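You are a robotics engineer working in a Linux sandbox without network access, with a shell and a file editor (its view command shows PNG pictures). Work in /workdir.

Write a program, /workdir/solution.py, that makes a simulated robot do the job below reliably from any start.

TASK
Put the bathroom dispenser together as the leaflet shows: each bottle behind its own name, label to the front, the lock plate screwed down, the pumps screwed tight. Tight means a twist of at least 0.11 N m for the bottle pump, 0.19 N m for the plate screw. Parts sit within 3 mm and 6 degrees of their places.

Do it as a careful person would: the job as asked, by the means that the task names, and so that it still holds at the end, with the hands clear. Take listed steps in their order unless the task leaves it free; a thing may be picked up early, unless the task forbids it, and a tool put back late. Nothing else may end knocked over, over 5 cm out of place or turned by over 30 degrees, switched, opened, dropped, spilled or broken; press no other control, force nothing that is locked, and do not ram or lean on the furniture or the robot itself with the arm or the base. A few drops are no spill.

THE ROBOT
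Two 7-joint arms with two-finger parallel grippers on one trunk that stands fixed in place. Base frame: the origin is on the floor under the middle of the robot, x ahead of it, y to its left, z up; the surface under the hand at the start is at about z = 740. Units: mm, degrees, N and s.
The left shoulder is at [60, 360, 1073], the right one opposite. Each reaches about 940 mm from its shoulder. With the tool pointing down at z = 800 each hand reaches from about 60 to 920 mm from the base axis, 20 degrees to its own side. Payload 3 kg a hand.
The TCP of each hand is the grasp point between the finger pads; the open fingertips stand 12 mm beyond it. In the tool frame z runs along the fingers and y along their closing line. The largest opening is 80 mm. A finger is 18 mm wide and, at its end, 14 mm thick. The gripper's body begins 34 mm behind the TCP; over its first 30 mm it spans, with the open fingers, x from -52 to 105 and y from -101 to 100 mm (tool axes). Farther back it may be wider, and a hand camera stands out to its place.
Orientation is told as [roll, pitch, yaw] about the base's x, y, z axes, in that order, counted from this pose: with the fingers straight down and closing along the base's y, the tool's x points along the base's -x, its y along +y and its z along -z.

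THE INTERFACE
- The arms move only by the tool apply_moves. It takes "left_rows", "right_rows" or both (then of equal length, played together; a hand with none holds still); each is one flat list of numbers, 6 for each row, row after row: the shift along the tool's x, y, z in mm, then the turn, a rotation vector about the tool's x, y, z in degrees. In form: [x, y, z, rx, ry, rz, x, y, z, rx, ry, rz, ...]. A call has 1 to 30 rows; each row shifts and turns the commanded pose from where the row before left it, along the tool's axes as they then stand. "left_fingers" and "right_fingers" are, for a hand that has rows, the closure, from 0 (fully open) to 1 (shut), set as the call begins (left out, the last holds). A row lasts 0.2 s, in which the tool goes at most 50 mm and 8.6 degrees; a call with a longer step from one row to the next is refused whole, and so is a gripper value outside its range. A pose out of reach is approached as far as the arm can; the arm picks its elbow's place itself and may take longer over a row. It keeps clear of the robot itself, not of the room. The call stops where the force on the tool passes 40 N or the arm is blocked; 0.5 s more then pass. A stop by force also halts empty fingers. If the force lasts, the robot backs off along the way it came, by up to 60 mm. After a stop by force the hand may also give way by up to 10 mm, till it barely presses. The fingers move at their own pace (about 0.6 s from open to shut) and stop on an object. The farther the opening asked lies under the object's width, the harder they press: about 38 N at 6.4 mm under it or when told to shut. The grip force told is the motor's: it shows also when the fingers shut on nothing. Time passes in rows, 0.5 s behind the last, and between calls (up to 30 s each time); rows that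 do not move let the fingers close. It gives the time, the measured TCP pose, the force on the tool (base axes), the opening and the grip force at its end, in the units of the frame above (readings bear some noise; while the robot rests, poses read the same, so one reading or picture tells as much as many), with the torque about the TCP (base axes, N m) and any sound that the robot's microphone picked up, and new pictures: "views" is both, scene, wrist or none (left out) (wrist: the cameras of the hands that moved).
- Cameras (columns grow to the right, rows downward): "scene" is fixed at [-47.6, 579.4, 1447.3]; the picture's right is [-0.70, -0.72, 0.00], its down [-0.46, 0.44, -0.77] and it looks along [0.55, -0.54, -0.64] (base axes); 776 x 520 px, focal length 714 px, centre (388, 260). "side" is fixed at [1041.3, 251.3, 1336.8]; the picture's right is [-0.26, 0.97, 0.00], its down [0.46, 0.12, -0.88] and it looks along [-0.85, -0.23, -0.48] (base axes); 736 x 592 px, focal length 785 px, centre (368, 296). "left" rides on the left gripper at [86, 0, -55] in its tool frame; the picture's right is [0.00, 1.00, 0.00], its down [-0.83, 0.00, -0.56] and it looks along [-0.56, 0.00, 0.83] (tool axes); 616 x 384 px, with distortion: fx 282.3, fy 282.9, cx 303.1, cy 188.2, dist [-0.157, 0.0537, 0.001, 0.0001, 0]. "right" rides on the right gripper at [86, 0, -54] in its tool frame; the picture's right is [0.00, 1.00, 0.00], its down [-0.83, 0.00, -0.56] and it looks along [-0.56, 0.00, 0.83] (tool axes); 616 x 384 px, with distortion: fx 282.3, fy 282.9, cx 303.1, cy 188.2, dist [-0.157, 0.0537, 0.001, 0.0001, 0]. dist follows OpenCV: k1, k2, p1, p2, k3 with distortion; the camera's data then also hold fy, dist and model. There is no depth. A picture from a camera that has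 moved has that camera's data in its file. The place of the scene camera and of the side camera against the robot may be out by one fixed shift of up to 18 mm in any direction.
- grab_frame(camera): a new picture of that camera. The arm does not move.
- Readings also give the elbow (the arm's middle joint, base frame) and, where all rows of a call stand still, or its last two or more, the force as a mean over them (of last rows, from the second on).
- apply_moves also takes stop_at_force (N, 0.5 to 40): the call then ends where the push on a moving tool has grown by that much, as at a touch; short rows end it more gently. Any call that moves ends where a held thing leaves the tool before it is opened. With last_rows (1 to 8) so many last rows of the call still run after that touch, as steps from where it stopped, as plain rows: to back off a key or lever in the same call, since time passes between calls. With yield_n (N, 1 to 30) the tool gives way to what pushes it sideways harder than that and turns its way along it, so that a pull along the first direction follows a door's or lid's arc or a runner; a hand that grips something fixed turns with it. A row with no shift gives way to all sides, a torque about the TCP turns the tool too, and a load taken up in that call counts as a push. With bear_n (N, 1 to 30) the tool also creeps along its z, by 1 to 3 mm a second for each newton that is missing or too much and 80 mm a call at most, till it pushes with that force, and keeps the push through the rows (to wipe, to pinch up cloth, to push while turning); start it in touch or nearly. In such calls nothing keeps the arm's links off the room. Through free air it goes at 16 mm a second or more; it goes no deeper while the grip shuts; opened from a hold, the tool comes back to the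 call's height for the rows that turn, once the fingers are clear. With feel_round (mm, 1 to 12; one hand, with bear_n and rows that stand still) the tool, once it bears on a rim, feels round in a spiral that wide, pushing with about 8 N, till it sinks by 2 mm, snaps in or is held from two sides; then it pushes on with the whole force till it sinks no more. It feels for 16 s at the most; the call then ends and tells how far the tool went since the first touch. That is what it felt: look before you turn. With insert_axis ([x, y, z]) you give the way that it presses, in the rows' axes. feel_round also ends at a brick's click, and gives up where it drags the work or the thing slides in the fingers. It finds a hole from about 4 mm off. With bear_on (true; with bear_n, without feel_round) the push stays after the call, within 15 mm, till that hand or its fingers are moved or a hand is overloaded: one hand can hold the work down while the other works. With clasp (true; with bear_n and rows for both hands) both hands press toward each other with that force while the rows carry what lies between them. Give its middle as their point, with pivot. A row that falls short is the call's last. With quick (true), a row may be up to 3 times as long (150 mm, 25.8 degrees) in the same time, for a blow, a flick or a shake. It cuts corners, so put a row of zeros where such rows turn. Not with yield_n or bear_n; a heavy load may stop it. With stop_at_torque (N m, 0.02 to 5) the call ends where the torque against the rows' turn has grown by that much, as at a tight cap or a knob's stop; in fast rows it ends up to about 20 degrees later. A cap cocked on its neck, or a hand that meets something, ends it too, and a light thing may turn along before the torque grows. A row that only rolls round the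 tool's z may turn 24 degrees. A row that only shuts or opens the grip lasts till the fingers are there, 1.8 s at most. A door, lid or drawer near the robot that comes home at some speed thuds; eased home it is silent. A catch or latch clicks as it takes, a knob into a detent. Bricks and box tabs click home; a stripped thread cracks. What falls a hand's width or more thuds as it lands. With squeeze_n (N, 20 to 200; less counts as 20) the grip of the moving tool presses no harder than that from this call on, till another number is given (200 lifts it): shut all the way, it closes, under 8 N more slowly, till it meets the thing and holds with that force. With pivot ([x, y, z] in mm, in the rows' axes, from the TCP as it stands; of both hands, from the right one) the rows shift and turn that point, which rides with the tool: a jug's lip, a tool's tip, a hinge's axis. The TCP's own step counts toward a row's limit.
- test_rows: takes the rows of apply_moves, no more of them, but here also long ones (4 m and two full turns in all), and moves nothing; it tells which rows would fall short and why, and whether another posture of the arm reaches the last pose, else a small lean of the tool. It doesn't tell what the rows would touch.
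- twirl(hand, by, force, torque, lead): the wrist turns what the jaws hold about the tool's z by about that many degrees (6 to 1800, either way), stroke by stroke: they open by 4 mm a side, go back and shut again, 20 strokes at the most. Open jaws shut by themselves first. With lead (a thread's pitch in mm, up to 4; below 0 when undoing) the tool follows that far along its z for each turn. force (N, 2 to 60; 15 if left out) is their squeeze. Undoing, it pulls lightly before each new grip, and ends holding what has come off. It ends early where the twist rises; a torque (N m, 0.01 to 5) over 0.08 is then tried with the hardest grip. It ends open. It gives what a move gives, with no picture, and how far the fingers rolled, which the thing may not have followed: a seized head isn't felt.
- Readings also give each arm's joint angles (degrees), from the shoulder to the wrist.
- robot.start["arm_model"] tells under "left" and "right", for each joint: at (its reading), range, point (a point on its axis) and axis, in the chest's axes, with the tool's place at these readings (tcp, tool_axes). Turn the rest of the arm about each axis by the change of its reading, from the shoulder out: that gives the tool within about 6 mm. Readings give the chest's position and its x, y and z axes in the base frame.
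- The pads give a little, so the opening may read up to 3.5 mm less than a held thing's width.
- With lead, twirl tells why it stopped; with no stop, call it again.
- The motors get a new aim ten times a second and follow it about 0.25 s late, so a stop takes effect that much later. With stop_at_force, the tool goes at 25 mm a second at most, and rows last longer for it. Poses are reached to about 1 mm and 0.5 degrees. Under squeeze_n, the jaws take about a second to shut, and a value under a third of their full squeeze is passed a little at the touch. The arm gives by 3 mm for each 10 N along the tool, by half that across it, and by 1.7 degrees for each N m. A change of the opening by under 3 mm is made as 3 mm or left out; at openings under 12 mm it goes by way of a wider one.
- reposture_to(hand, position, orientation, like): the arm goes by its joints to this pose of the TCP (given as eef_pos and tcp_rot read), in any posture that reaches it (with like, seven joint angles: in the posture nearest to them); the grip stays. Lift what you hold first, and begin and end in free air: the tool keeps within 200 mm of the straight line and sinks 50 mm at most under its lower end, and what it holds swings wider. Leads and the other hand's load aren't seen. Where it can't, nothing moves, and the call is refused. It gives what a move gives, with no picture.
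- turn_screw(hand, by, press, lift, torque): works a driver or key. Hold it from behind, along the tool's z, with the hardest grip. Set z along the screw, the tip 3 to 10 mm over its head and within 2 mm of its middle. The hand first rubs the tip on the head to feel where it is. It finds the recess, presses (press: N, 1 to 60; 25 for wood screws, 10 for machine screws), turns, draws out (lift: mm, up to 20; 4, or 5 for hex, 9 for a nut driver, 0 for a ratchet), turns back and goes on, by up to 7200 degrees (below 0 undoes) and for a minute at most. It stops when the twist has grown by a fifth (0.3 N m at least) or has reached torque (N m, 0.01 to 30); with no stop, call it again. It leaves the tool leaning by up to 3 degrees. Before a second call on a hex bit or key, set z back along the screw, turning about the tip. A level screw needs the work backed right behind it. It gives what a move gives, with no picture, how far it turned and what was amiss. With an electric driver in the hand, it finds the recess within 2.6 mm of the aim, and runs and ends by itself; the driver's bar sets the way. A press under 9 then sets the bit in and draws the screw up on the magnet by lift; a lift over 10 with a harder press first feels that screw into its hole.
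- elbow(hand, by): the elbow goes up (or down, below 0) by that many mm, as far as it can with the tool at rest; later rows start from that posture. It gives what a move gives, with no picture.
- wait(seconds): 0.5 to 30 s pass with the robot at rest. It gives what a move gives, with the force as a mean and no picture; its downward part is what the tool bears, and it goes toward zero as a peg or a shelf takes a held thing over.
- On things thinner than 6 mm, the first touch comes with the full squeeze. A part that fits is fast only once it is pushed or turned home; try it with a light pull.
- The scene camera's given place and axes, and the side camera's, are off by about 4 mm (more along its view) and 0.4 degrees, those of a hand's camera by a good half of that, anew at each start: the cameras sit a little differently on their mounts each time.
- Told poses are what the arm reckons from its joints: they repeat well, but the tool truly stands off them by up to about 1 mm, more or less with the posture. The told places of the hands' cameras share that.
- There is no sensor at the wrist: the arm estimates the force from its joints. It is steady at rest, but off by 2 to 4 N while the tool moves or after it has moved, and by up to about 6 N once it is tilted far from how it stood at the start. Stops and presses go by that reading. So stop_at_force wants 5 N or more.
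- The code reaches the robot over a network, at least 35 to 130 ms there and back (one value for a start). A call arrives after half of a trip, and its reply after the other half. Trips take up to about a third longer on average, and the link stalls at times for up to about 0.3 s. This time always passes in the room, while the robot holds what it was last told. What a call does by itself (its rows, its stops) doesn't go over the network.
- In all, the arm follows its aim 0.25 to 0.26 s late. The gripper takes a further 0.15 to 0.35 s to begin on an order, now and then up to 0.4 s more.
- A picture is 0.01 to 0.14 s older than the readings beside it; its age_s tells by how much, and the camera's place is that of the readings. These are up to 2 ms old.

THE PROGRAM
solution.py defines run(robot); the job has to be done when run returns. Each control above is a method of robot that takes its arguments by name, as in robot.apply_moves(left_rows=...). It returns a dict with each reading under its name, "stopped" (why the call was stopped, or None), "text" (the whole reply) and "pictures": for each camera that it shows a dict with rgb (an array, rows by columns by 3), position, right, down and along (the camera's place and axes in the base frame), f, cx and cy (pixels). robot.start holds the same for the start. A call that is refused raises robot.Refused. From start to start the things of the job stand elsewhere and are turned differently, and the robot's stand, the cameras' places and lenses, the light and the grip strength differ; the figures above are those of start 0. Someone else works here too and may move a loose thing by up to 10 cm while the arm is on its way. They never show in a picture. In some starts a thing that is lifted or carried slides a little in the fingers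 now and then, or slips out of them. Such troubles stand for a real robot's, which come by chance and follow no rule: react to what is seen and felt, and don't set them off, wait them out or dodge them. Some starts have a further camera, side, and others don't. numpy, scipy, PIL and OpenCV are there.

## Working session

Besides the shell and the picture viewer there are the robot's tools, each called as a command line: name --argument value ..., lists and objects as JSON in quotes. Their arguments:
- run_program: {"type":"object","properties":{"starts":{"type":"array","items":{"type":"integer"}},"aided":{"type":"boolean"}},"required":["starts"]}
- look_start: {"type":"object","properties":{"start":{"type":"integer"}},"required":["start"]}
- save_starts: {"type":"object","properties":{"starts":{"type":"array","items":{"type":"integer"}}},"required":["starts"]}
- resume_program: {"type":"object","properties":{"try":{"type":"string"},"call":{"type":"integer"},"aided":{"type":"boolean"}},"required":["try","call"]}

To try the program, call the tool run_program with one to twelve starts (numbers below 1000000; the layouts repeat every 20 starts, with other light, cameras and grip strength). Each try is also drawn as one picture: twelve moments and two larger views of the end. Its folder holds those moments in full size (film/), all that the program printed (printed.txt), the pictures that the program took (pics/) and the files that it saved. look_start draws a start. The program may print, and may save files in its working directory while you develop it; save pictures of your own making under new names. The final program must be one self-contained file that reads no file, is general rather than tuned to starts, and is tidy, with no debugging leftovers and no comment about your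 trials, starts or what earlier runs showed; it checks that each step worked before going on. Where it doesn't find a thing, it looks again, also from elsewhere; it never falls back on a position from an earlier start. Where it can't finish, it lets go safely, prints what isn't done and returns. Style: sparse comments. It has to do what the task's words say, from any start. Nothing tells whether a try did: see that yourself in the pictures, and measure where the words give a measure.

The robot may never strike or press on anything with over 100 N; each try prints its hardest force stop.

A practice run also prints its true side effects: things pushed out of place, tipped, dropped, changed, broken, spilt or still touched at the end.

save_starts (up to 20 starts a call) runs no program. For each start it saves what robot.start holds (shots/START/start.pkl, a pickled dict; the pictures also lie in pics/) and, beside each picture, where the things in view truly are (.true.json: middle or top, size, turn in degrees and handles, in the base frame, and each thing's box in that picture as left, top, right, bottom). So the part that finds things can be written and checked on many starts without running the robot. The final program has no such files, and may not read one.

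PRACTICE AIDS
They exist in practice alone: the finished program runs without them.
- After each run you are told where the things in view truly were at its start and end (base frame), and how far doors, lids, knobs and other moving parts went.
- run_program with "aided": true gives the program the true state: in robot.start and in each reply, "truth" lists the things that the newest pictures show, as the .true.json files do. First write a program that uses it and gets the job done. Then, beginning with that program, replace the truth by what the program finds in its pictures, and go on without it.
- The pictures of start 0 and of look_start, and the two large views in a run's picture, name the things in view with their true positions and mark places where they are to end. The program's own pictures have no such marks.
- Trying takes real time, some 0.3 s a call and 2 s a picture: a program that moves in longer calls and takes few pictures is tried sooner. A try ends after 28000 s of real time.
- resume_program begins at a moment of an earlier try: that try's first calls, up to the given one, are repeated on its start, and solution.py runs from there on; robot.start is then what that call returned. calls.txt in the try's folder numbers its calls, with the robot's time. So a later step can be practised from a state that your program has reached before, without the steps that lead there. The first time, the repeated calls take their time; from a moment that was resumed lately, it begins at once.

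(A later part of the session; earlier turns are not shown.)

```bash
cd /workdir; ls dev dev/src; wc -l dev/src/*.py; cat dev/mk.sh dev/res.sh; cat dev/src/a_head.py dev/src/b_arm.py
```

```text
dev:
base0.py
base1.py
e1.py
e10.py
e11.py
e12.py
e13.py
e14.py
e15.py
e16.py
e17.py
e18.py
e2.py
e3.py
e4.py
e5.py
e6.py
e7.py
e8.py
e9.py
ed.py
k1.py
kin.py
lab.py
mk.sh
mock.py
mont.py
pumps.pkl
res.sh
show.py
src
src_old
src_v2
src_v3
t1.py
t10.py
t11.py
t12.py
t2.py
t3.py
t4.py
t5.py
t6.py
t7.py
t8.py
t9.py
tune.py
vt.py

dev/src:
a_head.py
b_arm.py
c_shapes.py
d_vision.py
dbg.py
e_hands.py
f_finder.py
g_job.py
  101 dev/src/a_head.py
  192 dev/src/b_arm.py
  293 dev/src/c_shapes.py
  287 dev/src/d_vision.py
   97 dev/src/dbg.py
  299 dev/src/e_hands.py
  190 dev/src/f_finder.py
  421 dev/src/g_job.py
 1880 total
#!/bin/bash
# builds solution.py: sources, then the given extra files
cd /workdir; cat dev/src/[a-z]_*.py "$@" > solution.py; python3 -m py_compile solution.py && wc -l solution.py
#!/bin/bash
# res.sh RUN CALL [extra.py]: builds solution.py to resume from a checkpoint
cd /workdir; echo "STATE = '$(base64 -w0 runs/$1/state$(printf %03d $2).pkl)'" > /tmp/state.py; dev/mk.sh dev/src/dbg.py /tmp/state.py ${3:-dev/e14.py}
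"""Assembles the bathroom dispenser with two arms, guided by the hand cameras.

Lengths are in mm, angles in degrees. A pose is a pair (position, rotation matrix).
"""
import itertools
from collections import Counter, namedtuple
from functools import cached_property, lru_cache, partial

import cv2
import numpy as np
from scipy.spatial import ConvexHull
from scipy.spatial.transform import Rotation

X, Y, Z = np.eye(3)
DOWN = np.diag([-1.0, 1.0, -1.0])
STILL = [0.0] * 6


class Trouble(Exception):
    """A step did not go as planned."""


def vec(*values):
    return np.array(values, float)


def norm(v):
    return float(np.linalg.norm(v))


def unit(v):
    return v / np.linalg.norm(v, axis=-1, keepdims=True)


def wrap(angle, period=360.0):
    return (angle + period / 2) % period - period / 2


def spin(rotvec):
    return Rotation.from_rotvec(rotvec, degrees=True).as_matrix()


def rotvec_of(R):
    return Rotation.from_matrix(R).as_rotvec(degrees=True)


def heading(v):
    return float(np.degrees(np.arctan2(v[1], v[0])))


def at_height(p, z):
    return vec(p[0], p[1], z)


def swing_between(a, b):
    """Rotation vector of the least turn that takes direction a to b."""
    axis = np.cross(a, b)
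    return axis / max(norm(axis), 1e-9) * np.degrees(np.arctan2(norm(axis), a @ b))


def pointing(yaw, pitch=0.0):
    """Tool pointing down at this yaw, then tipped about its own closing line."""
    return spin(Z * yaw) @ spin(Y * pitch) @ DOWN


def swing_twist(R):
    swing = swing_between(-Z, R[:, 2])
    return swing, heading((spin(-swing) @ R @ DOWN)[:, 0])


def upright(p, yaw=0.0):
    return vec(*p), spin(Z * yaw)


def compose(a, b):
    return a[0] + a[1] @ b[0], a[1] @ b[1]


def inverse(a):
    return -a[1].T @ a[0], a[1].T


def carry(pose, points):
    return pose[0] + np.asarray(points) @ pose[1].T


def raised(pose, height):
    return pose[0] + Z * height, pose[1]


def backed(pose, distance):
    return pose[0] - pose[1][:, 2] * distance, pose[1]


def lattice(xs, ys, zs):
    return np.array(list(itertools.product(*map(np.atleast_1d, (xs, ys, zs)))), float)


def ring(centre, radius, n=24):
    angle = np.arange(n) * 2 * np.pi / n
    return vec(*centre) + radius * np.column_stack([np.cos(angle), np.sin(angle), np.zeros(n)])


# ---------------------------------------------------------------- motion

class Chain:
    """Kinematics of one arm, for many poses at once."""
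    STRETCHED = 30.0

    def __init__(self, model, chest):
        self.at = np.radians(model["at"])
        self.low, self.high = np.radians(model["range"]).T
        self.point = np.array(model["point"]) + chest
        self.axis = unit(np.array(model["axis"]))
        self.tcp = np.array(model["tcp"]) + chest
        self.tool = Rotation.from_matrix(np.array(model["tool_axes"]).T).as_matrix()

    def forward(self, q):
        R, t = np.tile(np.eye(3), (len(q), 1, 1)), np.zeros((len(q), 3))
        points, axes = [], []
        for j in range(7):
            points.append(R @ self.point[j] + t)
            axes.append(R @ self.axis[j])
            R = R @ Rotation.from_rotvec((q[:, j] - self.at[j])[:, None] * self.axis[j]).as_matrix()
            t = points[-1] - R @ self.point[j]
        return R @ self.tcp + t, R @ self.tool, np.stack(points, 1), np.stack(axes, 1)

    def solve(self, p, R, seed, steps=30):
        """Joint angles near the seed, their least distance from a limit (-1 if none), the elbows."""
        q = np.radians(seed)
        for _ in range(steps):
            tip, tool, points, axes = self.forward(q)
            error = np.hstack([(p - tip) / 300, Rotation.from_matrix(R @ tool.transpose(0, 2, 1)).as_rotvec()])
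            J = np.concatenate([np.cross(axes, tip[:, None] - points) / 300, axes], 2)
            step = (J @ np.linalg.solve(J.transpose(0, 2, 1) @ J + 1e-3 * np.eye(6), error[..., None]))[..., 0]
            step *= np.minimum(1, 0.5 / (np.abs(step).max(1, keepdims=True) + 1e-9))
            q = np.clip(q + step, self.low, self.high)
        room = np.degrees(np.minimum(q - self.low, self.high - q).min(1))
        room = np.minimum(room, np.degrees(q[:, 3]) - self.STRETCHED)
        return np.degrees(q), np.where(np.linalg.norm(error, axis=1) < 0.004, room, -1), points[:, 3]


class Arm:
    WRIST_MID = -45.0

    def __init__(self, link, name):
        self.link, self.name = link, name
        self.side = 1 if name == "left" else -1
        self.chain = Chain(link.now["arm_model"][name], vec(*link.now["chest position"]))
        self.shoulder = self.chain.point[0]
        self.aim = self.pose
        self.aim_known = True

    def read(self, key):
        return self.link.now[f"{self.name}_{key}"]

    @property
    def pose(self):
        R = Rotation.from_euler("xyz", self.read("tcp_rot"), degrees=True).as_matrix() @ DOWN
        return vec(*self.read("eef_pos")), R

    @property
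    def width(self):
        return self.read("width")

    def bearing(self, p, R):
        return heading(p - 207 * R[:, 2] - self.shoulder)

    def wrist_angle(self, p, R, near=WRIST_MID):
        """Rough angle of the last joint at this pose, with the elbow up."""
        return near + wrap(self.side * (swing_twist(R)[1] - self.bearing(p, R)) - near)

    def yaw_for(self, p, wrist):
        return heading(p - self.shoulder) + self.side * wrist

    def seed(self, p, R):
        return [-self.side * self.bearing(p, R), 5, 0, 115, 0, 60, self.wrist_angle(p, R)]

    def room(self, poses):
        """How far the joints stay from their limits at each pose; -1 if out of reach."""
        p, R = (np.array(v) for v in zip(*poses))
        return self.chain.solve(p, R, np.array([self.seed(*pose) for pose in poses]))[1]

    def path(self, start, goal, wrist, step, turn):
        """Poses along a straight line, turning the way that the wrist has room for."""
        (p0, R0), (p1, R1) = start, goal
        (s0, t0), (s1, t1) = swing_twist(R0), swing_twist(R1)
        twist = wrap(t1 - t0)
        if abs(twist) > 25:
            change = self.wrist_angle(p1, R1) - self.wrist_angle(p0, R0, wrist)
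            change = self.side * change + wrap(self.bearing(p1, R1) - self.bearing(p0, R0))
            twist = change + wrap(twist - change)
        n = max(1, int(np.ceil(max(norm(p1 - p0) / step, norm([twist, *(s1 - s0)]) / turn))))
        while True:
            poses = [(p0 + f * (p1 - p0), spin(s0 + f * (s1 - s0)) @ pointing(t0 + f * twist)) for f in np.arange(n + 1) / n]
            if max(norm(rotvec_of(a[1].T @ b[1])) for a, b in zip(poses, poses[1:])) <= turn + 0.01:
                return poses, wrist + self.side * twist
            n += 1

    def rows(self, goals, step=45.0, turn=8.4):
        rows, pose, wrist = [], self.aim, self.read("joint angles")[6]
        for goal in goals:
            poses, wrist = self.path(pose, goal, wrist, step, turn)
            if rows:
                rows.append(STILL)
            rows += [[*(a[1].T @ (b[0] - a[0])), *rotvec_of(a[1].T @ b[1])] for a, b in zip(poses, poses[1:])]
            pose = goal
        return rows

    def play(self, rows, opening=None, **options):
        """Runs rows and keeps track of the commanded pose. Returns why they were stopped, or None."""
        if opening is not None:
            options[f"{self.name}_fingers"] = float(np.clip(1 - opening / 80, 0, 1))
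        pivot = vec(*options.get("pivot", (0, 0, 0)))
        if "pivot" in options:
            options["pivot"] = pivot.tolist()
        for i in range(0, len(rows), 30):
            batch = rows[i:i + 30]
            reply = self.link.call("apply_moves", **{f"{self.name}_rows": [float(v) for r in batch for v in r]}, **options)
            p, R = self.aim
            for row in batch:
                turned = R @ spin(row[3:])
                p, R = p + R @ (vec(*row[:3]) + pivot) - turned @ pivot, turned
            self.aim = p, R
            short = "out of reach" in reply["text"]
            if reply["stopped"] or short or "bear_n" in options:
                self.aim, self.aim_known = self.pose, False
            if reply["stopped"] or short:
                return reply["stopped"] or "out of reach"
        return None

    def go(self, *goals, step=45.0, turn=8.4, rest=0, **options):
        """Moves through free air."""
        why = self.play(self.rows(goals, step, turn) + [STILL] * rest, **options)
        if why:
            raise Trouble(f"the {self.name} arm was stopped: {why}")
        (p, R), (true_p, true_R) = self.aim, self.pose
        share = 0.3 if self.aim_known else 1.0
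        self.aim = p + share * (true_p - p), R @ spin(share * rotvec_of(R.T @ true_R))
        self.aim_known = True

    def shift(self, by, **options):
        self.go((self.aim[0] + by, self.aim[1]), **options)

    def settle(self, pose, local=(0, 0, 0), tolerance=0.45):
        """Repeats the move to a pose till this point of the tool is where it should be."""
        for _ in range(4):
            self.go(pose, step=10.0)
            error = carry(pose, local) - carry(self.pose, local)
            if norm(error[:2]) < tolerance and abs(error[2]) < 2 * tolerance:
                break

    def sink(self, pose, force=10.0, step=5.0):
        """Moves gently to a pose. Returns whether it touched something on the way."""
        return bool(self.play(self.rows([pose], step, 2.0), stop_at_force=force))

    def grip(self, opening, squeeze=None):
        self.play([STILL], opening, **({"squeeze_n": squeeze} if squeeze else {}))
        return self.width

    def roll(self, angle, step=23.0, **options):
        n = int(np.ceil(abs(angle) / step))
        return self.play([[0, 0, 0, 0, 0, angle / n]] * n, **options)

    def press(self, force, rows=3):
        """Bears on what is under the tool. Returns the height at which it rests."""
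        self.play([STILL] * rows, bear_n=force)
        return self.pose[0][2]

    def twirl(self, angle, pitch):
        self.link.call("twirl", hand=self.name, by=angle, force=20, lead=pitch)
        self.aim, self.aim_known = self.pose, False

    def unwind(self, p, R):
        """Goes to a pose in free air with the elbow up."""
        q, room, _ = self.chain.solve(p[None], R[None], np.array([self.seed(p, R)]))
        angles = Rotation.from_matrix(R @ DOWN).as_euler("xyz", degrees=True)
        self.link.call("reposture_to", hand=self.name, position=p.tolist(), orientation=angles.tolist(), like=q[0].tolist())
        self.aim, self.aim_known = self.pose, False


class Link:
    """The robot's controls, and the latest readings."""

    def __init__(self, robot):
        self.robot, self.now = robot, robot.start

    def call(self, control, **arguments):
        try:
            self.now = getattr(self.robot, control)(**arguments)
        except self.robot.Refused as refusal:
            raise Trouble(f"{control} was refused: {refusal}")
        return self.now
```

```bash
cd /workdir; cat dev/src/c_shapes.py dev/src/d_vision.py
```

```text
# ---------------------------------------------------------------- shapes

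class Solid:
    """A convex piece of a thing. Its tone tells whether it is lighter (1) or darker (-1) than what is round it."""

    def __init__(self, corners, colour=None, tone=0, outlined=True):
        self.corners, self.colour, self.tone, self.outlined = np.array(corners, float), colour, tone, outlined
        planes = np.unique(ConvexHull(self.corners).equations.round(4), axis=0)
        self.normals, self.offsets = planes[:, :3], planes[:, 3]

    def distance(self, points):
        return (points @ self.normals.T + self.offsets).max(-1)

    def crossed(self, origin, points, far=1.0, grow=0.0):
        """Whether the rays from the origin to the points (times `far`) pass through it."""
        height = self.normals @ origin + self.offsets - grow
        slope = (points - origin) @ self.normals.T
        t = -height / np.where(np.abs(slope) < 1e-9, 1e-9, slope)
        enter, leave = np.where(slope < -1e-9, t, -np.inf).max(1), np.where(slope > -1e-9, t, np.inf).min(1)
        return np.maximum(enter, 0) < np.minimum(leave, far)

    def surface(self, spacing):
        low, high = self.corners.min(0), self.corners.max(0)
        points = lattice(*[np.linspace(a, b, int((b - a) / spacing) + 2) for a, b in zip(low, high)])
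        points = points[np.abs(self.distance(points)) < 0.6 * spacing]
        heights = points @ self.normals.T + self.offsets
        points = points - heights.max(1)[:, None] * self.normals[heights.argmax(1)]
        return np.vstack([self.corners, points[self.distance(points) < 0.5]])


def block(xs, ys, zs, *look, **options):
    return Solid(lattice(xs, ys, zs), *look, **options)


def rod(profile, *look, at=(0, 0), **options):
    """A solid of revolution along z from (z, radius) pairs."""
    return Solid(np.vstack([ring((*at, z), r) for z, r in profile]), *look, **options)


# How a thing can rest: its tilt, the height of its origin, the yaws that look different.
Stance = namedtuple("Stance", "tilt height yaws")
# The tool's pose in the thing's frame, the opening on the way there, the width then held.
Grasp = namedtuple("Grasp", "pose opening width cost", defaults=[0.0])
# A grasp across a lying thing: where along its axis, how high over the board, and how the hand may lean along it.
Side = namedtuple("Side", "station height opening width leans", defaults=[(0,)])
# How far a thing may be off its expected pose: three shifts, three turns.
FLAT = vec(20, 20, 0, 0, 0, 20)
LYING = vec(20, 20, 1, 0, 2, 20)
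FIRM = vec(0.7, 0.2, 0.3, 0.1, 0.3, 0.3)
SLID = vec(3, 0.2, 3, 0.2, 4, 0.3)
IN_OTHER_HAND = vec(4, 3, 4, 0.5, 4, 0.5)


class Model:
    """Solids, rims (closed lines with the tone inside them) and spots (colour, weight, points)."""

    def __init__(self, solids, rims=(), spots=(), stances=(), grasps=(), sides=(), squeeze=40, spacing=6.0,
                 lying=LYING, in_hand=(SLID,)):
        self.solids, self.rims, self.spots, self.stances = solids, rims, spots, stances
        self.grasps, self.sides, self.squeeze, self.spacing = grasps, sides, squeeze, spacing
        self.lying, self.in_hand = lying, in_hand
        self.corners = np.vstack([solid.corners for solid in solids])

    @cached_property
    def cloud(self):
        return np.vstack([solid.surface(self.spacing) for solid in self.solids])


class Thing:
    """A model at a pose. The pose is kept in the frame of the hand or thing that carries it, if any."""

    def __init__(self, model, pose, name="", found=True, carrier=None):
        self.model, self.local, self.name, self.found, self.carrier = model, pose, name, found, carrier
        self.match = 0.0

    @property
    def pose(self):
        return compose(self.carrier.pose, self.local) if self.carrier else self.local

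    @pose.setter
    def pose(self, pose):
        self.local = compose(inverse(self.carrier.pose), pose) if self.carrier else pose

    def pass_to(self, carrier):
        pose, self.carrier = self.pose, carrier
        self.pose = pose

    @property
    def held(self):
        return isinstance(self.carrier, Arm)

    @property
    def crosswise(self):
        return self.held and abs(self.local[1][2, 2]) < 0.7

    def rides_on(self, other):
        return isinstance(self.carrier, Thing) and (self.carrier is other or self.carrier.rides_on(other))

    @property
    def p(self):
        return self.pose[0]

    @property
    def R(self):
        return self.pose[1]

    @property
    def yaw(self):
        return heading(self.R[:, 0])

    @property
    def lies(self):
        return abs(self.R[2, 2]) < 0.7

    @property
    def middle(self):
        return carry(self.pose, (self.model.corners.min(0) + self.model.corners.max(0)) / 2)

    @property
    def corners(self):
        return carry(self.pose, self.model.corners)

    @property
    def marks(self):
        """A few points all over it."""
        cloud = self.model.cloud
        return carry(self.pose, cloud[np.linspace(0, len(cloud) - 1, 40).astype(int)])

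    def at(self, *local):
        return carry(self.pose, vec(*local))

    def seat(self, *local, yaw=0.0):
        """A place on it, which moves with it."""
        return Thing(None, upright(local, yaw), carrier=self)

    def contains(self, points, depth):
        local = carry(inverse(self.pose), points)
        return any(solid.distance(local).min() < -depth for solid in self.model.solids)

    def hides(self, origin, points, grow=0.0):
        back = inverse(self.pose)
        origin, points = carry(back, origin), carry(back, points)
        return np.any([solid.crossed(origin, points, grow=grow) for solid in self.model.solids], axis=0)


def rectangle(half_x, half_y, z):
    return vec((1, 1, 0), (-1, 1, 0), (-1, -1, 0), (1, -1, 0)) * (half_x, half_y, 0) + Z * z


def border(half_x, half_y, z, n=(5, 12)):
    return np.vstack([lattice(np.linspace(-half_x, half_x, n[0]), (-half_y, half_y), z),
                      lattice((-half_x, half_x), np.linspace(-half_y, half_y, n[1]), z)])


def from_above(points, yaws, opening, width):
    """Grasps in the order of their points and yaws, the earlier ones preferred."""
    return [Grasp((vec(*p), pointing(yaw)), opening, width, i + 0.3 * (j // 2))
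            for i, p in enumerate(points) for j, yaw in enumerate(yaws)]


FINGERTIP = 12.0
PALM = Solid(np.vstack([lattice((-19, 19), (-102, 102), (-110, -39)), lattice((-18, 18), (-97, 97), -34),
                        ring((0, 0, -97), 32, 8)]))
HAND_BODY = [block((-53, -19), (-16, 16), (-81, -45)), block((75, 108), (-13, 13), (-83, -47)),
             Solid(np.vstack([lattice(20, (-8, 8), (-102, -86)), lattice(80, (-8, 8), (-78, -62))])),
             rod([(-300, 62), (-150, 62), (-108, 46)]), block((-25, 25), (-88, 0), (-155, -108))]


@lru_cache(None)
def gripper(opening, whole=True):
    solids, inner = [], opening / 2
    for side in (1, -1):
        solids.append(block((-9.5, 9.5), (side * inner, side * (inner + 14.5)), (-8, FINGERTIP)))
        solids.append(Solid(np.vstack([lattice((-10, 10), (side * inner, side * (inner + 15)), -4),
                                       lattice((-11, 11), (side * (inner + 6), side * (inner + 29)), -34)])))
    return Model(solids + [PALM] + HAND_BODY * whole, spacing=10.0)


STEEL = 2
LEVEL = np.eye(3)
TABLE_HEIGHT, BOARD_THICKNESS = 740.0, 10.0
STANDS = ((-70, -205), (-30, -295), (60, -225))
STAND_HEIGHT = 110.0
SCREW_HOLES = ((-100, 85), (-100, 145))
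BLOCK_HEIGHT = 16.0
REST_HEIGHT = 12.0
POCKETS = (70.0, 0.0, -70.0)
POCKET_FLOOR, POCKET_RIM = 12.0, 38.0
POSTS = (122.0, -122.0)
POST_HEIGHT = 122.0
PLATE_THICKNESS = 5.0
BOTTLE_HEIGHT = 134.0

FIXTURES = Model(
    [rod([(0, 12), (STAND_HEIGHT, 12)], "grey", at=at) for at in STANDS]
    + [block((-112, -88), (73, 157), (0, BLOCK_HEIGHT), "wood")]
    + [block((-45, 5), (y - 5, y + 5), (0, REST_HEIGHT), "wood", outlined=False) for y in (-90, 90)], spacing=4.0)

BOARD = Model(
    FIXTURES.solids + [block((-140, 140), (-340, 340), (-BOARD_THICKNESS, 0), "board")],
    spots=[("wood", 1.0, border(132, 332, 0)), ("wood", -1.0, border(152, 352, 0))],
    stances=[Stance(LEVEL, 0, range(-32, 33, 4))])

LEAFLET = Model([Solid(np.vstack([lattice((152, 162), (-300, 300), -10), lattice((280, 290), (-300, 300), 260)]))],
                spacing=14.0)

HOLDER = Model(
    [block((-42, 42), (-136.3, 136.3), (4, 10.5), "dark", -1)]
    + [block((-30, 30), (y - 30, y + 30), (10.5, POCKET_RIM), "dark", -1, outlined=False) for y in POCKETS]
    + [rod([(10.5, 8), (POST_HEIGHT, 8)], "grey", at=(0, y), outlined=False) for y in POSTS],
    rims=[(ring((0, y, POST_HEIGHT), 8.2), 1) for y in POSTS],
    spots=[("dark", 1.0, border(36, 130, 11)), ("dark", -1.0, border(50, 144, 4))],
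    stances=[Stance(LEVEL, 0, range(-90, 90, 3))])
POST_TOP = Model([rod([(-2, 8), (0, 8)], outlined=False)], rims=[(ring((0, 0, 0), 8.2), 1), (ring((0, 0, 0), 2.7, 12), -1)])
NAME_TAG = lattice(-30, np.arange(-22, 23, 2), (16, 19, 22, 25))

PLATE = Model(
    [block((-22, 22), (-134, 134), (0, PLATE_THICKNESS), "light", outlined=False)],
    rims=[(rectangle(22, 134, PLATE_THICKNESS), 1)]
    + [(ring((0, y, PLATE_THICKNESS), 13), -1) for y in POCKETS]
    + [(ring((0, y, PLATE_THICKNESS), 2.75, 12), -1) for y in POSTS],
    spots=[("light", 1.0, border(18, 130, 6)), ("light", -0.6, border(28, 140, 6)),
           ("light", -0.4, np.vstack([ring((0, y, 6), 7, 4) for y in POCKETS]))],
    stances=[Stance(LEVEL, height, range(-90, 90, 3)) for height in (REST_HEIGHT, 0)],
    grasps=from_above([(0, 0, 10), (0, 0, 12.7)], (90, -90), 60, 44), in_hand=(FIRM, SLID))
HOLE = Model([rod([(-1, 5), (0, 5)], outlined=False)], rims=[(ring((0, 0, 0), 2.9, 16), -1)])


def bottle_model(colour):
    walls = [lattice((-a, a), (-b, b), (2.5, 107)) for a, b in ((24.8, 23), (23, 24.8))]
    body = np.vstack(walls + [rectangle(23, 23, z) for z in (0, 109)])
    return Model(
        [Solid(body, colour), rod([(109, 12.3), (BOTTLE_HEIGHT, 12.3)], colour)],
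        rims=[(ring((0, 0, BOTTLE_HEIGHT), 8.9), -1)],
        spots=[(colour, 0.6, border(20, 20, 102, (3, 3))), (colour, 0.4, border(20, 20, 24, (3, 3))),
               (colour, -0.4, border(32, 32, 102, (4, 4))), (colour, -0.4, border(32, 32, 24, (4, 4)))],
        stances=[Stance(LEVEL, 0, range(0, 90, 6)), Stance(spin(Y * 90), 25, range(0, 360, 6))],
        grasps=from_above([(0, 0, 104)], (90, -90, 0, 180), 66, 50), sides=[Side(z, 25, 66, 50) for z in (55, 40, 25)])


BOTTLES = {name: bottle_model(colour)
           for name, colour in (("shampoo", "orange"), ("shower gel", "green"), ("lotion", "light"))}
MOUTH = Model([rod([(-2, 12.3), (0, 12.3)], outlined=False)], rims=[(ring((0, 0, 0), 8.9), -1)])
SIDES = (0, 90, 180, 270)
LABEL = lattice(-25, np.arange(-17, 18), np.arange(43, 86)).reshape(35, 43, 3)

# A pump's origin is where its collar is gripped, and its nozzle points along -x.
PUMP_STANDING, PUMP_LOOSE, PUMP_TIGHT = 3.0, 9.5, 3.0
PUMP_TUBE = 108.0
PUMP_PITCH, PUMP_TURNS = 3.0, 2
NOZZLE = lattice((-19, -22, -25, -28), 0, 24.5)
PUMP = Model(
    [rod([(17, 10.5), (29, 10.5)], "dark", -1), rod([(3, 5), (17, 5)], "grey", outlined=False),
     rod([(-16, 16.5), (3, 16.5)], "dark", -1), rod([(-36, 7.25), (-16, 7.25)], "light", 1),
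     rod([(-PUMP_TUBE, 2.75), (-36, 2.75)], "light", 1), block((-29.5, 0), (-3.5, 3.5), (21, 28), "dark", -1)],
    spots=[("dark", 0.4, lattice((-12, 0, 12), 0, (-12, -2))), ("dark", 0.3, lattice((-6, 6), 0, (20, 26))),
           ("dark", 0.2, NOZZLE), ("grey", 0.6, lattice(0, 0, np.arange(-104, -20, 8))),
           ("grey", -0.4, lattice((-9, 9), 0, np.arange(-104, -40, 16))), ("dark", -0.5, lattice((-24, 24), 0, (-12, -2)))],
    stances=[Stance(spin(Y * 90) @ spin(Z * roll), 16.5, range(0, 360, 3)) for roll in (115, -115)],
    grasps=from_above([(0, 0, 0)], (0, 180, 20, 200, -20, 160), 50, 33)
    + [Grasp((0 * Z, spin(Y * lean) @ pointing(yaw)), 50, 33, lean / 8) for lean in (15, 25) for yaw in (0, 180)],
    sides=[Side(-32, 15, 28, 14.5), Side(-55, 14, 20, 5.5), Side(-75, 14, 20, 5.5)],
    squeeze=30, spacing=4.0, lying=LYING + vec(0, 0, 0, 10, 0, 0))

# A screw's origin is the top of its head.
SCREW_LENGTH, SCREW_HEAD, SCREW_LOOSE = 16.0, 4.0, 9.0
SCREW_PITCH = 0.8
SCREW = Model(
    [rod([(-SCREW_HEAD, 4.5), (-0.6, 4.5), (0, 4)], "steel"),
     rod([(-SCREW_LENGTH, 1.6), (1 - SCREW_LENGTH, 2.3), (-SCREW_HEAD, 2.3)], "steel", STEEL)],
    rims=[(ring((0, 0, 0), 4.3), STEEL)],
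    spots=[("steel", 0.5, lattice(0, (-3, 0, 3), -2)), ("steel", 0.5, lattice(0, 0, (-6, -10, -14))),
           ("steel", -0.5, lattice(0, (-6, 6), (-10, -14))),
           ("steel", -0.5, vec((0, 0, 4), (0, 8, -2), (0, -8, -2), (0, 0, -20)))],
    stances=[Stance(spin(Y * 78), 5.2, range(0, 360, 12))],
    grasps=from_above([(0, 0, 8.7)], [yaw + half for yaw in range(0, 180, 30) for half in (0, 180)], 20, 9),
    sides=[Side(3.5, 12.6, 20, 9)], squeeze=30, spacing=2.0, in_hand=(vec(2, 0.2, 0.3, 0, 0, 0), SLID))

# The driver's origin is the end of its handle, which is a little flatter along x.
DRIVER_TIP = vec(0, 0, 204)
DRIVER = Model(
    [Solid(rod(profile).corners * (0.94, 1, 1), *look) for profile, *look in (
        ([(0, 9), (4, 14.3), (11, 16.5), (17.5, 16.7)], "yellow"), ([(17.5, 16.7), (48, 16.5), (78, 13)], "dark", -1),
        ([(78, 13), (96, 13.5), (102, 10.5), (105.5, 7.5)], "yellow"))]
    + [rod([(105.5, 2.7), (190, 2.7)], "grey"), rod([(190, 2.7), (199, 2.7), (DRIVER_TIP[2], 1)], "dark", -1)],
    spots=[("yellow", 0.4, lattice(0, (-8, 0, 8), (6, 13))), ("yellow", 0.4, lattice(0, (-6, 0, 6), (86, 98))),
           ("dark", 0.4, lattice(0, (-8, 8), (32, 50, 68))), ("grey", 0.3, lattice(0, 0, np.arange(115, 200, 12))),
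           ("dark", -0.3, lattice(0, (-24, 24), (32, 50, 68)))],
    stances=[Stance(spin(Y * 92.8), 16.8, range(0, 360, 3))],
    grasps=[Grasp((Z * 26, spin(Z * roll)), 56, 30) for roll in (90, 270)],
    sides=[Side(92, 15.5, 50, 27, (0, 20, -20))], squeeze=60, spacing=4.0)


# ---------------------------------------------------------------- vision

# log(green / red) and log(blue / green), counted from the board's wood
HUES = {"wood": (0, 0), "shadow": (-0.08, -0.15), "plain": (0.21, 0.37), "table": (0.41, 0.28),
        "green": (0.66, 0.15), "orange": (-0.17, -0.42), "yellow": (0.15, -0.24)}
PAD_THICKNESS = 9.4
GOOD_MATCH, SURE_MATCH = 0.45, 0.75
PRINTED = 0.09


def ramp(value, low, high):
    return np.clip((value - low) / (high - low), 0, 1)


def sample(image, pixels):
    shape = pixels.shape[:-1]
    flat = np.float32(pixels).reshape(-1, 2)
    pad = np.vstack([flat, np.zeros((256 - len(flat) % 256, 2), np.float32)]).reshape(-1, 256, 2)
    values = cv2.remap(image, pad, None, cv2.INTER_LINEAR, borderMode=cv2.BORDER_REPLICATE)
    return values.reshape(-1, *image.shape[2:])[:len(flat)].reshape(shape + image.shape[2:])


def camera_pose(picture):
    axes = np.column_stack([picture[k] for k in ("right", "down", "along")])
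    return vec(*picture["position"]), Rotation.from_matrix(axes).as_matrix()


class Lens:
    """One hand's camera, with what is learned about it: the error of its mount, and how it sees the wood."""

    def __init__(self, picture, tool):
        self.mount = compose(inverse(tool), camera_pose(picture))
        self.focal, self.centre = vec(picture["f"], picture.get("fy", picture["f"])), vec(picture["cx"], picture["cy"])
        self.distortion = picture.get("dist", [0] * 5)
        self.size = vec(*picture["rgb"].shape[1::-1])
        self.error = np.zeros(6)
        self.wood = None

    def project(self, local):
        depth = np.maximum(local[..., 2], 0.4 * np.linalg.norm(local, axis=-1))
        x, y = local[..., 0] / depth, local[..., 1] / depth
        k1, k2, p1, p2, k3 = self.distortion
        r2 = x * x + y * y
        gain = 1 + r2 * (k1 + r2 * (k2 + r2 * k3))
        x, y = x * gain + 2 * p1 * x * y + p2 * (r2 + 2 * x * x), y * gain + p1 * (r2 + 2 * y * y) + 2 * p2 * x * y
        return np.stack([x, y], -1) * self.focal + self.centre


class Sight:
    """What a hand's camera takes in with the tool at a pose. `moving` maps things in the way to their poses."""

    def __init__(self, lens, tool, opening, moving):
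        self.lens, self.opening = lens, opening
        self.hand = Thing(gripper(round(opening), False), tool)
        self.moving = {thing: Thing(thing.model, pose) for thing, pose in moving.items()}

    @property
    def eye(self):
        return compose(compose(self.hand.pose, self.lens.mount), (self.lens.error[:3], spin(self.lens.error[3:])))

    def project(self, points):
        origin, axes = self.eye
        return self.lens.project((points - origin) @ axes)

    def framed(self, pixels, margin=3):
        return np.all((pixels > margin) & (pixels < self.lens.size - margin), axis=-1)

    def blinds(self, others, subject=None):
        moving = [copy for thing, copy in self.moving.items() if thing is not subject]
        return [self.hand, *moving, *(thing for thing in others if thing is not subject)]

    def sees(self, points, others=(), subject=None, grow=1.0):
        seen, origin = self.framed(self.project(points)), self.eye[0]
        for thing in self.blinds(others, subject):
            if seen.any():
                seen[seen] = ~thing.hides(origin, points[seen], grow)
        return seen


class View(Sight):
    """A picture, with a map for each colour."""

    def __init__(self, picture, lens, tool, opening, moving):
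        super().__init__(lens, (tool[0], camera_pose(picture)[1] @ lens.mount[1].T), opening, moving)
        smooth = cv2.GaussianBlur(np.float32(picture["rgb"]), (0, 0), 0.8) + 3
        red, green, blue = smooth.transpose(2, 0, 1)
        warm = (green > 0.6 * red) & (green < 0.88 * red) & (blue > 0.45 * green) & (blue < 0.78 * green) & (red > 50)
        if lens.wood is None or warm.mean() > 0.2:
            lens.wood = np.median(smooth[warm], axis=0) if warm.any() else vec(150, 115, 74)
        self.rgb = np.float32(smooth / lens.wood[1])
        logs = np.log(smooth / lens.wood)
        self.shade = np.float32(logs[..., 1])
        a, b = logs[..., 1] - logs[..., 0], logs[..., 2] - logs[..., 1]
        cost = np.stack([2 * (a - u) ** 2 + (b - v) ** 2 for u, v in HUES.values()]) / 0.04
        odds = np.exp(cost.min(0) - cost)
        black, hues = ramp(-self.shade, 1.1, 1.5), dict(zip(HUES, odds / odds.sum(0)))
        maps = {name: share * (1 - black) for name, share in hues.items()}
        maps["steel"] = hues["plain"] + hues["table"]
        maps["wood"] += maps.pop("shadow")
        maps["dark"] = np.maximum(maps["plain"] * ramp(-self.shade, 0.0, 0.5), black)
        maps["light"] = maps["plain"] * ramp(self.shade, -0.3, 0.15)
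        maps["grey"] = maps["plain"] + black
        self.maps = {name: np.float32(share) for name, share in maps.items()}

    def open_area(self, others):
        area = np.ones(self.shade.shape, np.uint8)
        for thing in self.blinds(others):
            for solid in thing.model.solids:
                corners = carry(thing.pose, solid.corners)
                pixels = self.project(np.vstack([corners, (corners + corners[::-1]) / 2]))
                if solid is not PALM and self.framed(pixels, -150).any():
                    cv2.fillConvexPoly(area, cv2.convexHull(np.int32(pixels)), 0)
        return np.float32(cv2.erode(area, np.ones((3, 3), np.uint8)))


def share_of(colour, points, views, others=(), subject=None):
    """The colour's share at those of the points that the views show."""
    shares = [sample(view.maps[colour], view.project(points))[view.sees(points, others, subject)] for view in views]
    return np.concatenate(shares)


def nozzle_yaw(pose, views, others=()):
    """The turn of a standing pump at which every view shows its nozzle; the least turn where they can't tell."""
    def darkness(yaw):
        points = carry(compose(pose, upright((0, 0, 0), yaw)), NOZZLE)
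        shares = [share_of("dark", points, [view], others) for view in views]
        return min((share.mean() for share in shares if len(share)), default=0) - 0.2 * ramp(abs(yaw), 0, 30)

    return max(range(-180, 180, 6), key=darkness)


def lettering(view, points):
    """How much dark print a grid of points shows."""
    patch = sample(view.shade, view.project(points))
    return float(np.percentile(cv2.morphologyEx(patch, cv2.MORPH_BLACKHAT, np.ones((9, 9))), 92))


def search(model, stance, views, centre, half, others=(), best=3):
    """Slides the model's spots over the level plane through `centre`. Returns the likeliest poses."""
    spots = [(colour, weight / len(points), point)
             for colour, weight, points in model.spots for point in points @ stance.tilt.T]
    radius = max(norm(point[:2]) for _, _, point in spots)
    cell = float(np.clip(radius / 50, 1.5, 5))
    pad = int(radius / cell) + 2
    nx, ny = (int(h / cell) for h in half)
    grid = lattice(np.arange(-nx - pad, nx + pad + 1), np.arange(-ny - pad, ny + pad + 1), 0) * cell
    grid = grid.reshape(2 * (nx + pad) + 1, -1, 3) + centre + Z * stance.height
    areas = [view.open_area(others) for view in views]

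    @lru_cache(None)
    def layer(colour, z):
        total, count = 0.03, 0.1
        for view, area in zip(views, areas):
            pixels = view.project(grid + Z * z)
            seen = sample(area, pixels) * view.framed(pixels)
            total, count = total + seen * sample(view.maps[colour], pixels), count + seen
        return np.float32(total / count)

    top = np.full((2 * nx + 1, 2 * ny + 1), -9, np.float32)
    top_yaw = np.zeros_like(top)
    for yaw in stance.yaws:
        score, R = np.zeros_like(top), spin(Z * yaw)
        for colour, weight, point in spots:
            i, j = pad + np.rint((R @ point)[:2] / cell).astype(int)
            score += weight * layer(colour, 3 * round(point[2] / 3))[i:i + 2 * nx + 1, j:j + 2 * ny + 1]
        top_yaw[score > top] = yaw
        top = np.maximum(top, score)
    poses = []
    for _ in range(best):
        i, j = np.unravel_index(top.argmax(), top.shape)
        poses.append((grid[i + pad, j + pad], spin(Z * top_yaw[i, j]) @ stance.tilt))
        cv2.circle(top, (int(j), int(i)), 4, -9, -1)
    return poses


def outline(thing, view, others=()):
    """Visible points of a thing's edges in its own frame, their outward directions in the picture, their tones."""
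    pose = thing.pose
    to_camera = compose(inverse(view.eye), pose)
    eye = inverse(to_camera)[0]
    loops = [(rim, tone, None) for rim, tone in thing.model.rims]
    for solid in thing.model.solids:
        local = carry(to_camera, solid.corners)
        if solid.outlined and local[:, 2].min() > 5:
            hull = cv2.convexHull(np.float32(1000 * local[:, :2] / local[:, 2:]), returnPoints=False)[:, 0]
            loops.append((solid.corners[hull], solid.tone, solid))
    found = [(np.zeros((0, 3)), np.zeros((0, 2)), np.zeros(0))]
    for loop, tone, owner in loops:
        loop = np.vstack([loop, loop[:1]])
        pixels = view.lens.project(carry(to_camera, loop))
        run = np.concatenate([[0], np.cumsum(np.linalg.norm(np.diff(pixels, axis=0), axis=1))])
        n = int(np.clip(run[-1] / 3, 16, 150))
        marks = (np.arange(n) + 0.5) / n * run[-1]
        points, before, after = (np.column_stack([np.interp((marks + d) % run[-1], run, loop[:, k]) for k in range(3)])
                                 for d in (0, -1, 1))
        along = unit(view.lens.project(carry(to_camera, after)) - view.lens.project(carry(to_camera, before)) + 1e-9)
        turning = np.sign(np.sum(pixels[:-1, 0] * pixels[1:, 1] - pixels[1:, 0] * pixels[:-1, 1]))
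        keep = np.ones(n, bool)
        for solid in thing.model.solids:
            if solid is not owner:
                alike = owner is not None and solid.colour == owner.colour
                keep &= ~solid.crossed(eye, points, far=9 if alike else 1, grow=0.6 if alike else -0.3)
        found.append((points[keep], turning * along[keep, ::-1] * (1, -1), np.full(keep.sum(), tone)))
    points, outward, tones = (np.concatenate(column) for column in zip(*found))
    seen = view.sees(carry(pose, points), others, thing)
    return points[seen], outward[seen], tones[seen]


def seams(view):
    """The outline of the lines where the black pads meet the fingers."""
    y = view.opening / 2 + PAD_THICKNESS
    points = np.vstack([lattice(np.linspace(-7, 6, 16), (-y, y), -5), lattice(9, (-y, y), np.linspace(-3, 8, 16))])
    ahead = points + np.repeat([X, -Z], 32, axis=0)
    along = unit(view.project(carry(view.hand.pose, ahead)) - view.project(carry(view.hand.pose, points)))
    across = along[:, ::-1] * (1, -1)
    return points, across * np.sign(across[:, :1] * points[:, 1:2]), -np.ones(len(points))


def nearest_edges(view, pixels, outward, tones, reach):
    """For each outline point: how far off the likeliest edge lies, and how strong it is."""
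    steps = np.arange(-reach - 1, reach + 1.01, 0.5)
    profiles = [sample(image, pixels[:, None] + steps[:, None] * outward[:, None]) for image in (view.rgb, view.maps["steel"])]
    drop, steel = (profile[:, :-2] - profile[:, 2:] for profile in profiles)
    contrast = np.linalg.norm(drop, axis=-1)
    strength = np.select([tones[:, None] == tone for tone in (1, -1, STEEL)],
                         [1.3 * drop[..., 2], -0.8 * (drop[..., 0] + drop[..., 1]), steel + contrast / 4], contrast)
    left, middle, right = strength[:, :-2], strength[:, 1:-1], strength[:, 2:]
    peaks = np.where((middle >= left) & (middle >= right), np.maximum(middle, 0), 0)
    k = (np.sqrt(peaks) * np.exp(-0.5 * (steps[2:-2] / reach) ** 2)).argmax(1)
    rows = np.arange(len(k))
    left, middle, right = left[rows, k], middle[rows, k], right[rows, k]
    between = np.clip((right - left) / (2 * (2 * middle - left - right) + 1e-6), -0.5, 0.5)
    return steps[2:-2][k] + 0.5 * between, peaks[rows, k]


def fit(thing, views, others=(), play=FLAT, frame=LEVEL, reaches=(6, 4, 3, 2, 2), lens=None):
    """Moves a thing till its edges lie on those in the views. Returns how well they match, from 0 to 1.

    `play` is how far it may shift and turn along the frame's axes. With `lens`, that one's mount is corrected too.
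    """
    p, R = thing.pose
    spread = np.concatenate([play, [2, 2, 4, 0.3, 0.3, 0.3] if lens else []])
    free = np.flatnonzero(spread)
    x = np.concatenate([np.zeros(6), lens.error if lens else []])

    def misses(x):
        thing.pose = p + frame @ x[:3], spin(frame @ x[3:6]) @ R
        if lens:
            lens.error = x[6:].copy()
        return np.concatenate([((view.project(carry(owner.pose, points)) - edges) * outward).sum(1)
                               for owner, view, points, outward, edges in pairs])

    for reach in reaches:
        seen = [(thing, view, *outline(thing, view, others)) for view in views]
        count = sum(len(entry[2]) for entry in seen)
        if lens:
            seen += [(view.hand, view, *seams(view)) for view in views]
        pairs, weights = [], []
        for owner, view, points, outward, tones in seen:
            world = carry(owner.pose, points)
            near = 170 / np.linalg.norm(world - view.eye[0], axis=1, keepdims=True)
            pixels, zoom = view.project(world), np.clip(near, 1, 3 if owner is thing else 1)
            offset, strength = nearest_edges(view, pixels, outward * zoom, tones, reach)
            pairs.append((owner, view, points, outward / zoom, pixels + offset[:, None] * outward * zoom))
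            weights.append(ramp(strength, 0.02, 0.10))
        weights, miss = np.concatenate(weights), misses(x)
        J = np.column_stack([(misses(x + 0.01 * np.eye(len(x))[k]) - miss) / 0.01 for k in free])
        step, stiffness = np.zeros(len(free)), spread[free] ** -2.0
        for _ in range(6):
            w = weights / (1 + ((miss + J @ step) / (0.3 * reach)) ** 2)
            step = -np.linalg.solve(J.T * w @ J + np.diag(stiffness), J.T * w @ miss + stiffness * x[free])
        x[free] += step
        good = weights * (np.abs(misses(x)) < 1.2)
    colours = [share for colour, weight, points in thing.model.spots if weight > 0
               for share in share_of(colour, carry(thing.pose, points), views, others, thing)]
    thing.match = good[:count].sum() / max(count, 10) * ramp((sum(colours) + 0.3) / (len(colours) + 1), 0.08, 0.3)
    return thing.match


def centre_of(model, guess, view, name):
    """Where the round top of a post or a neck is."""
    top = Thing(model, upright(guess), name)
    if fit(top, [view], (), vec(4, 4, 0, 0, 0, 0)) < GOOD_MATCH:
        raise Trouble(f"the {name} does not show where it should")
    return top.p
```

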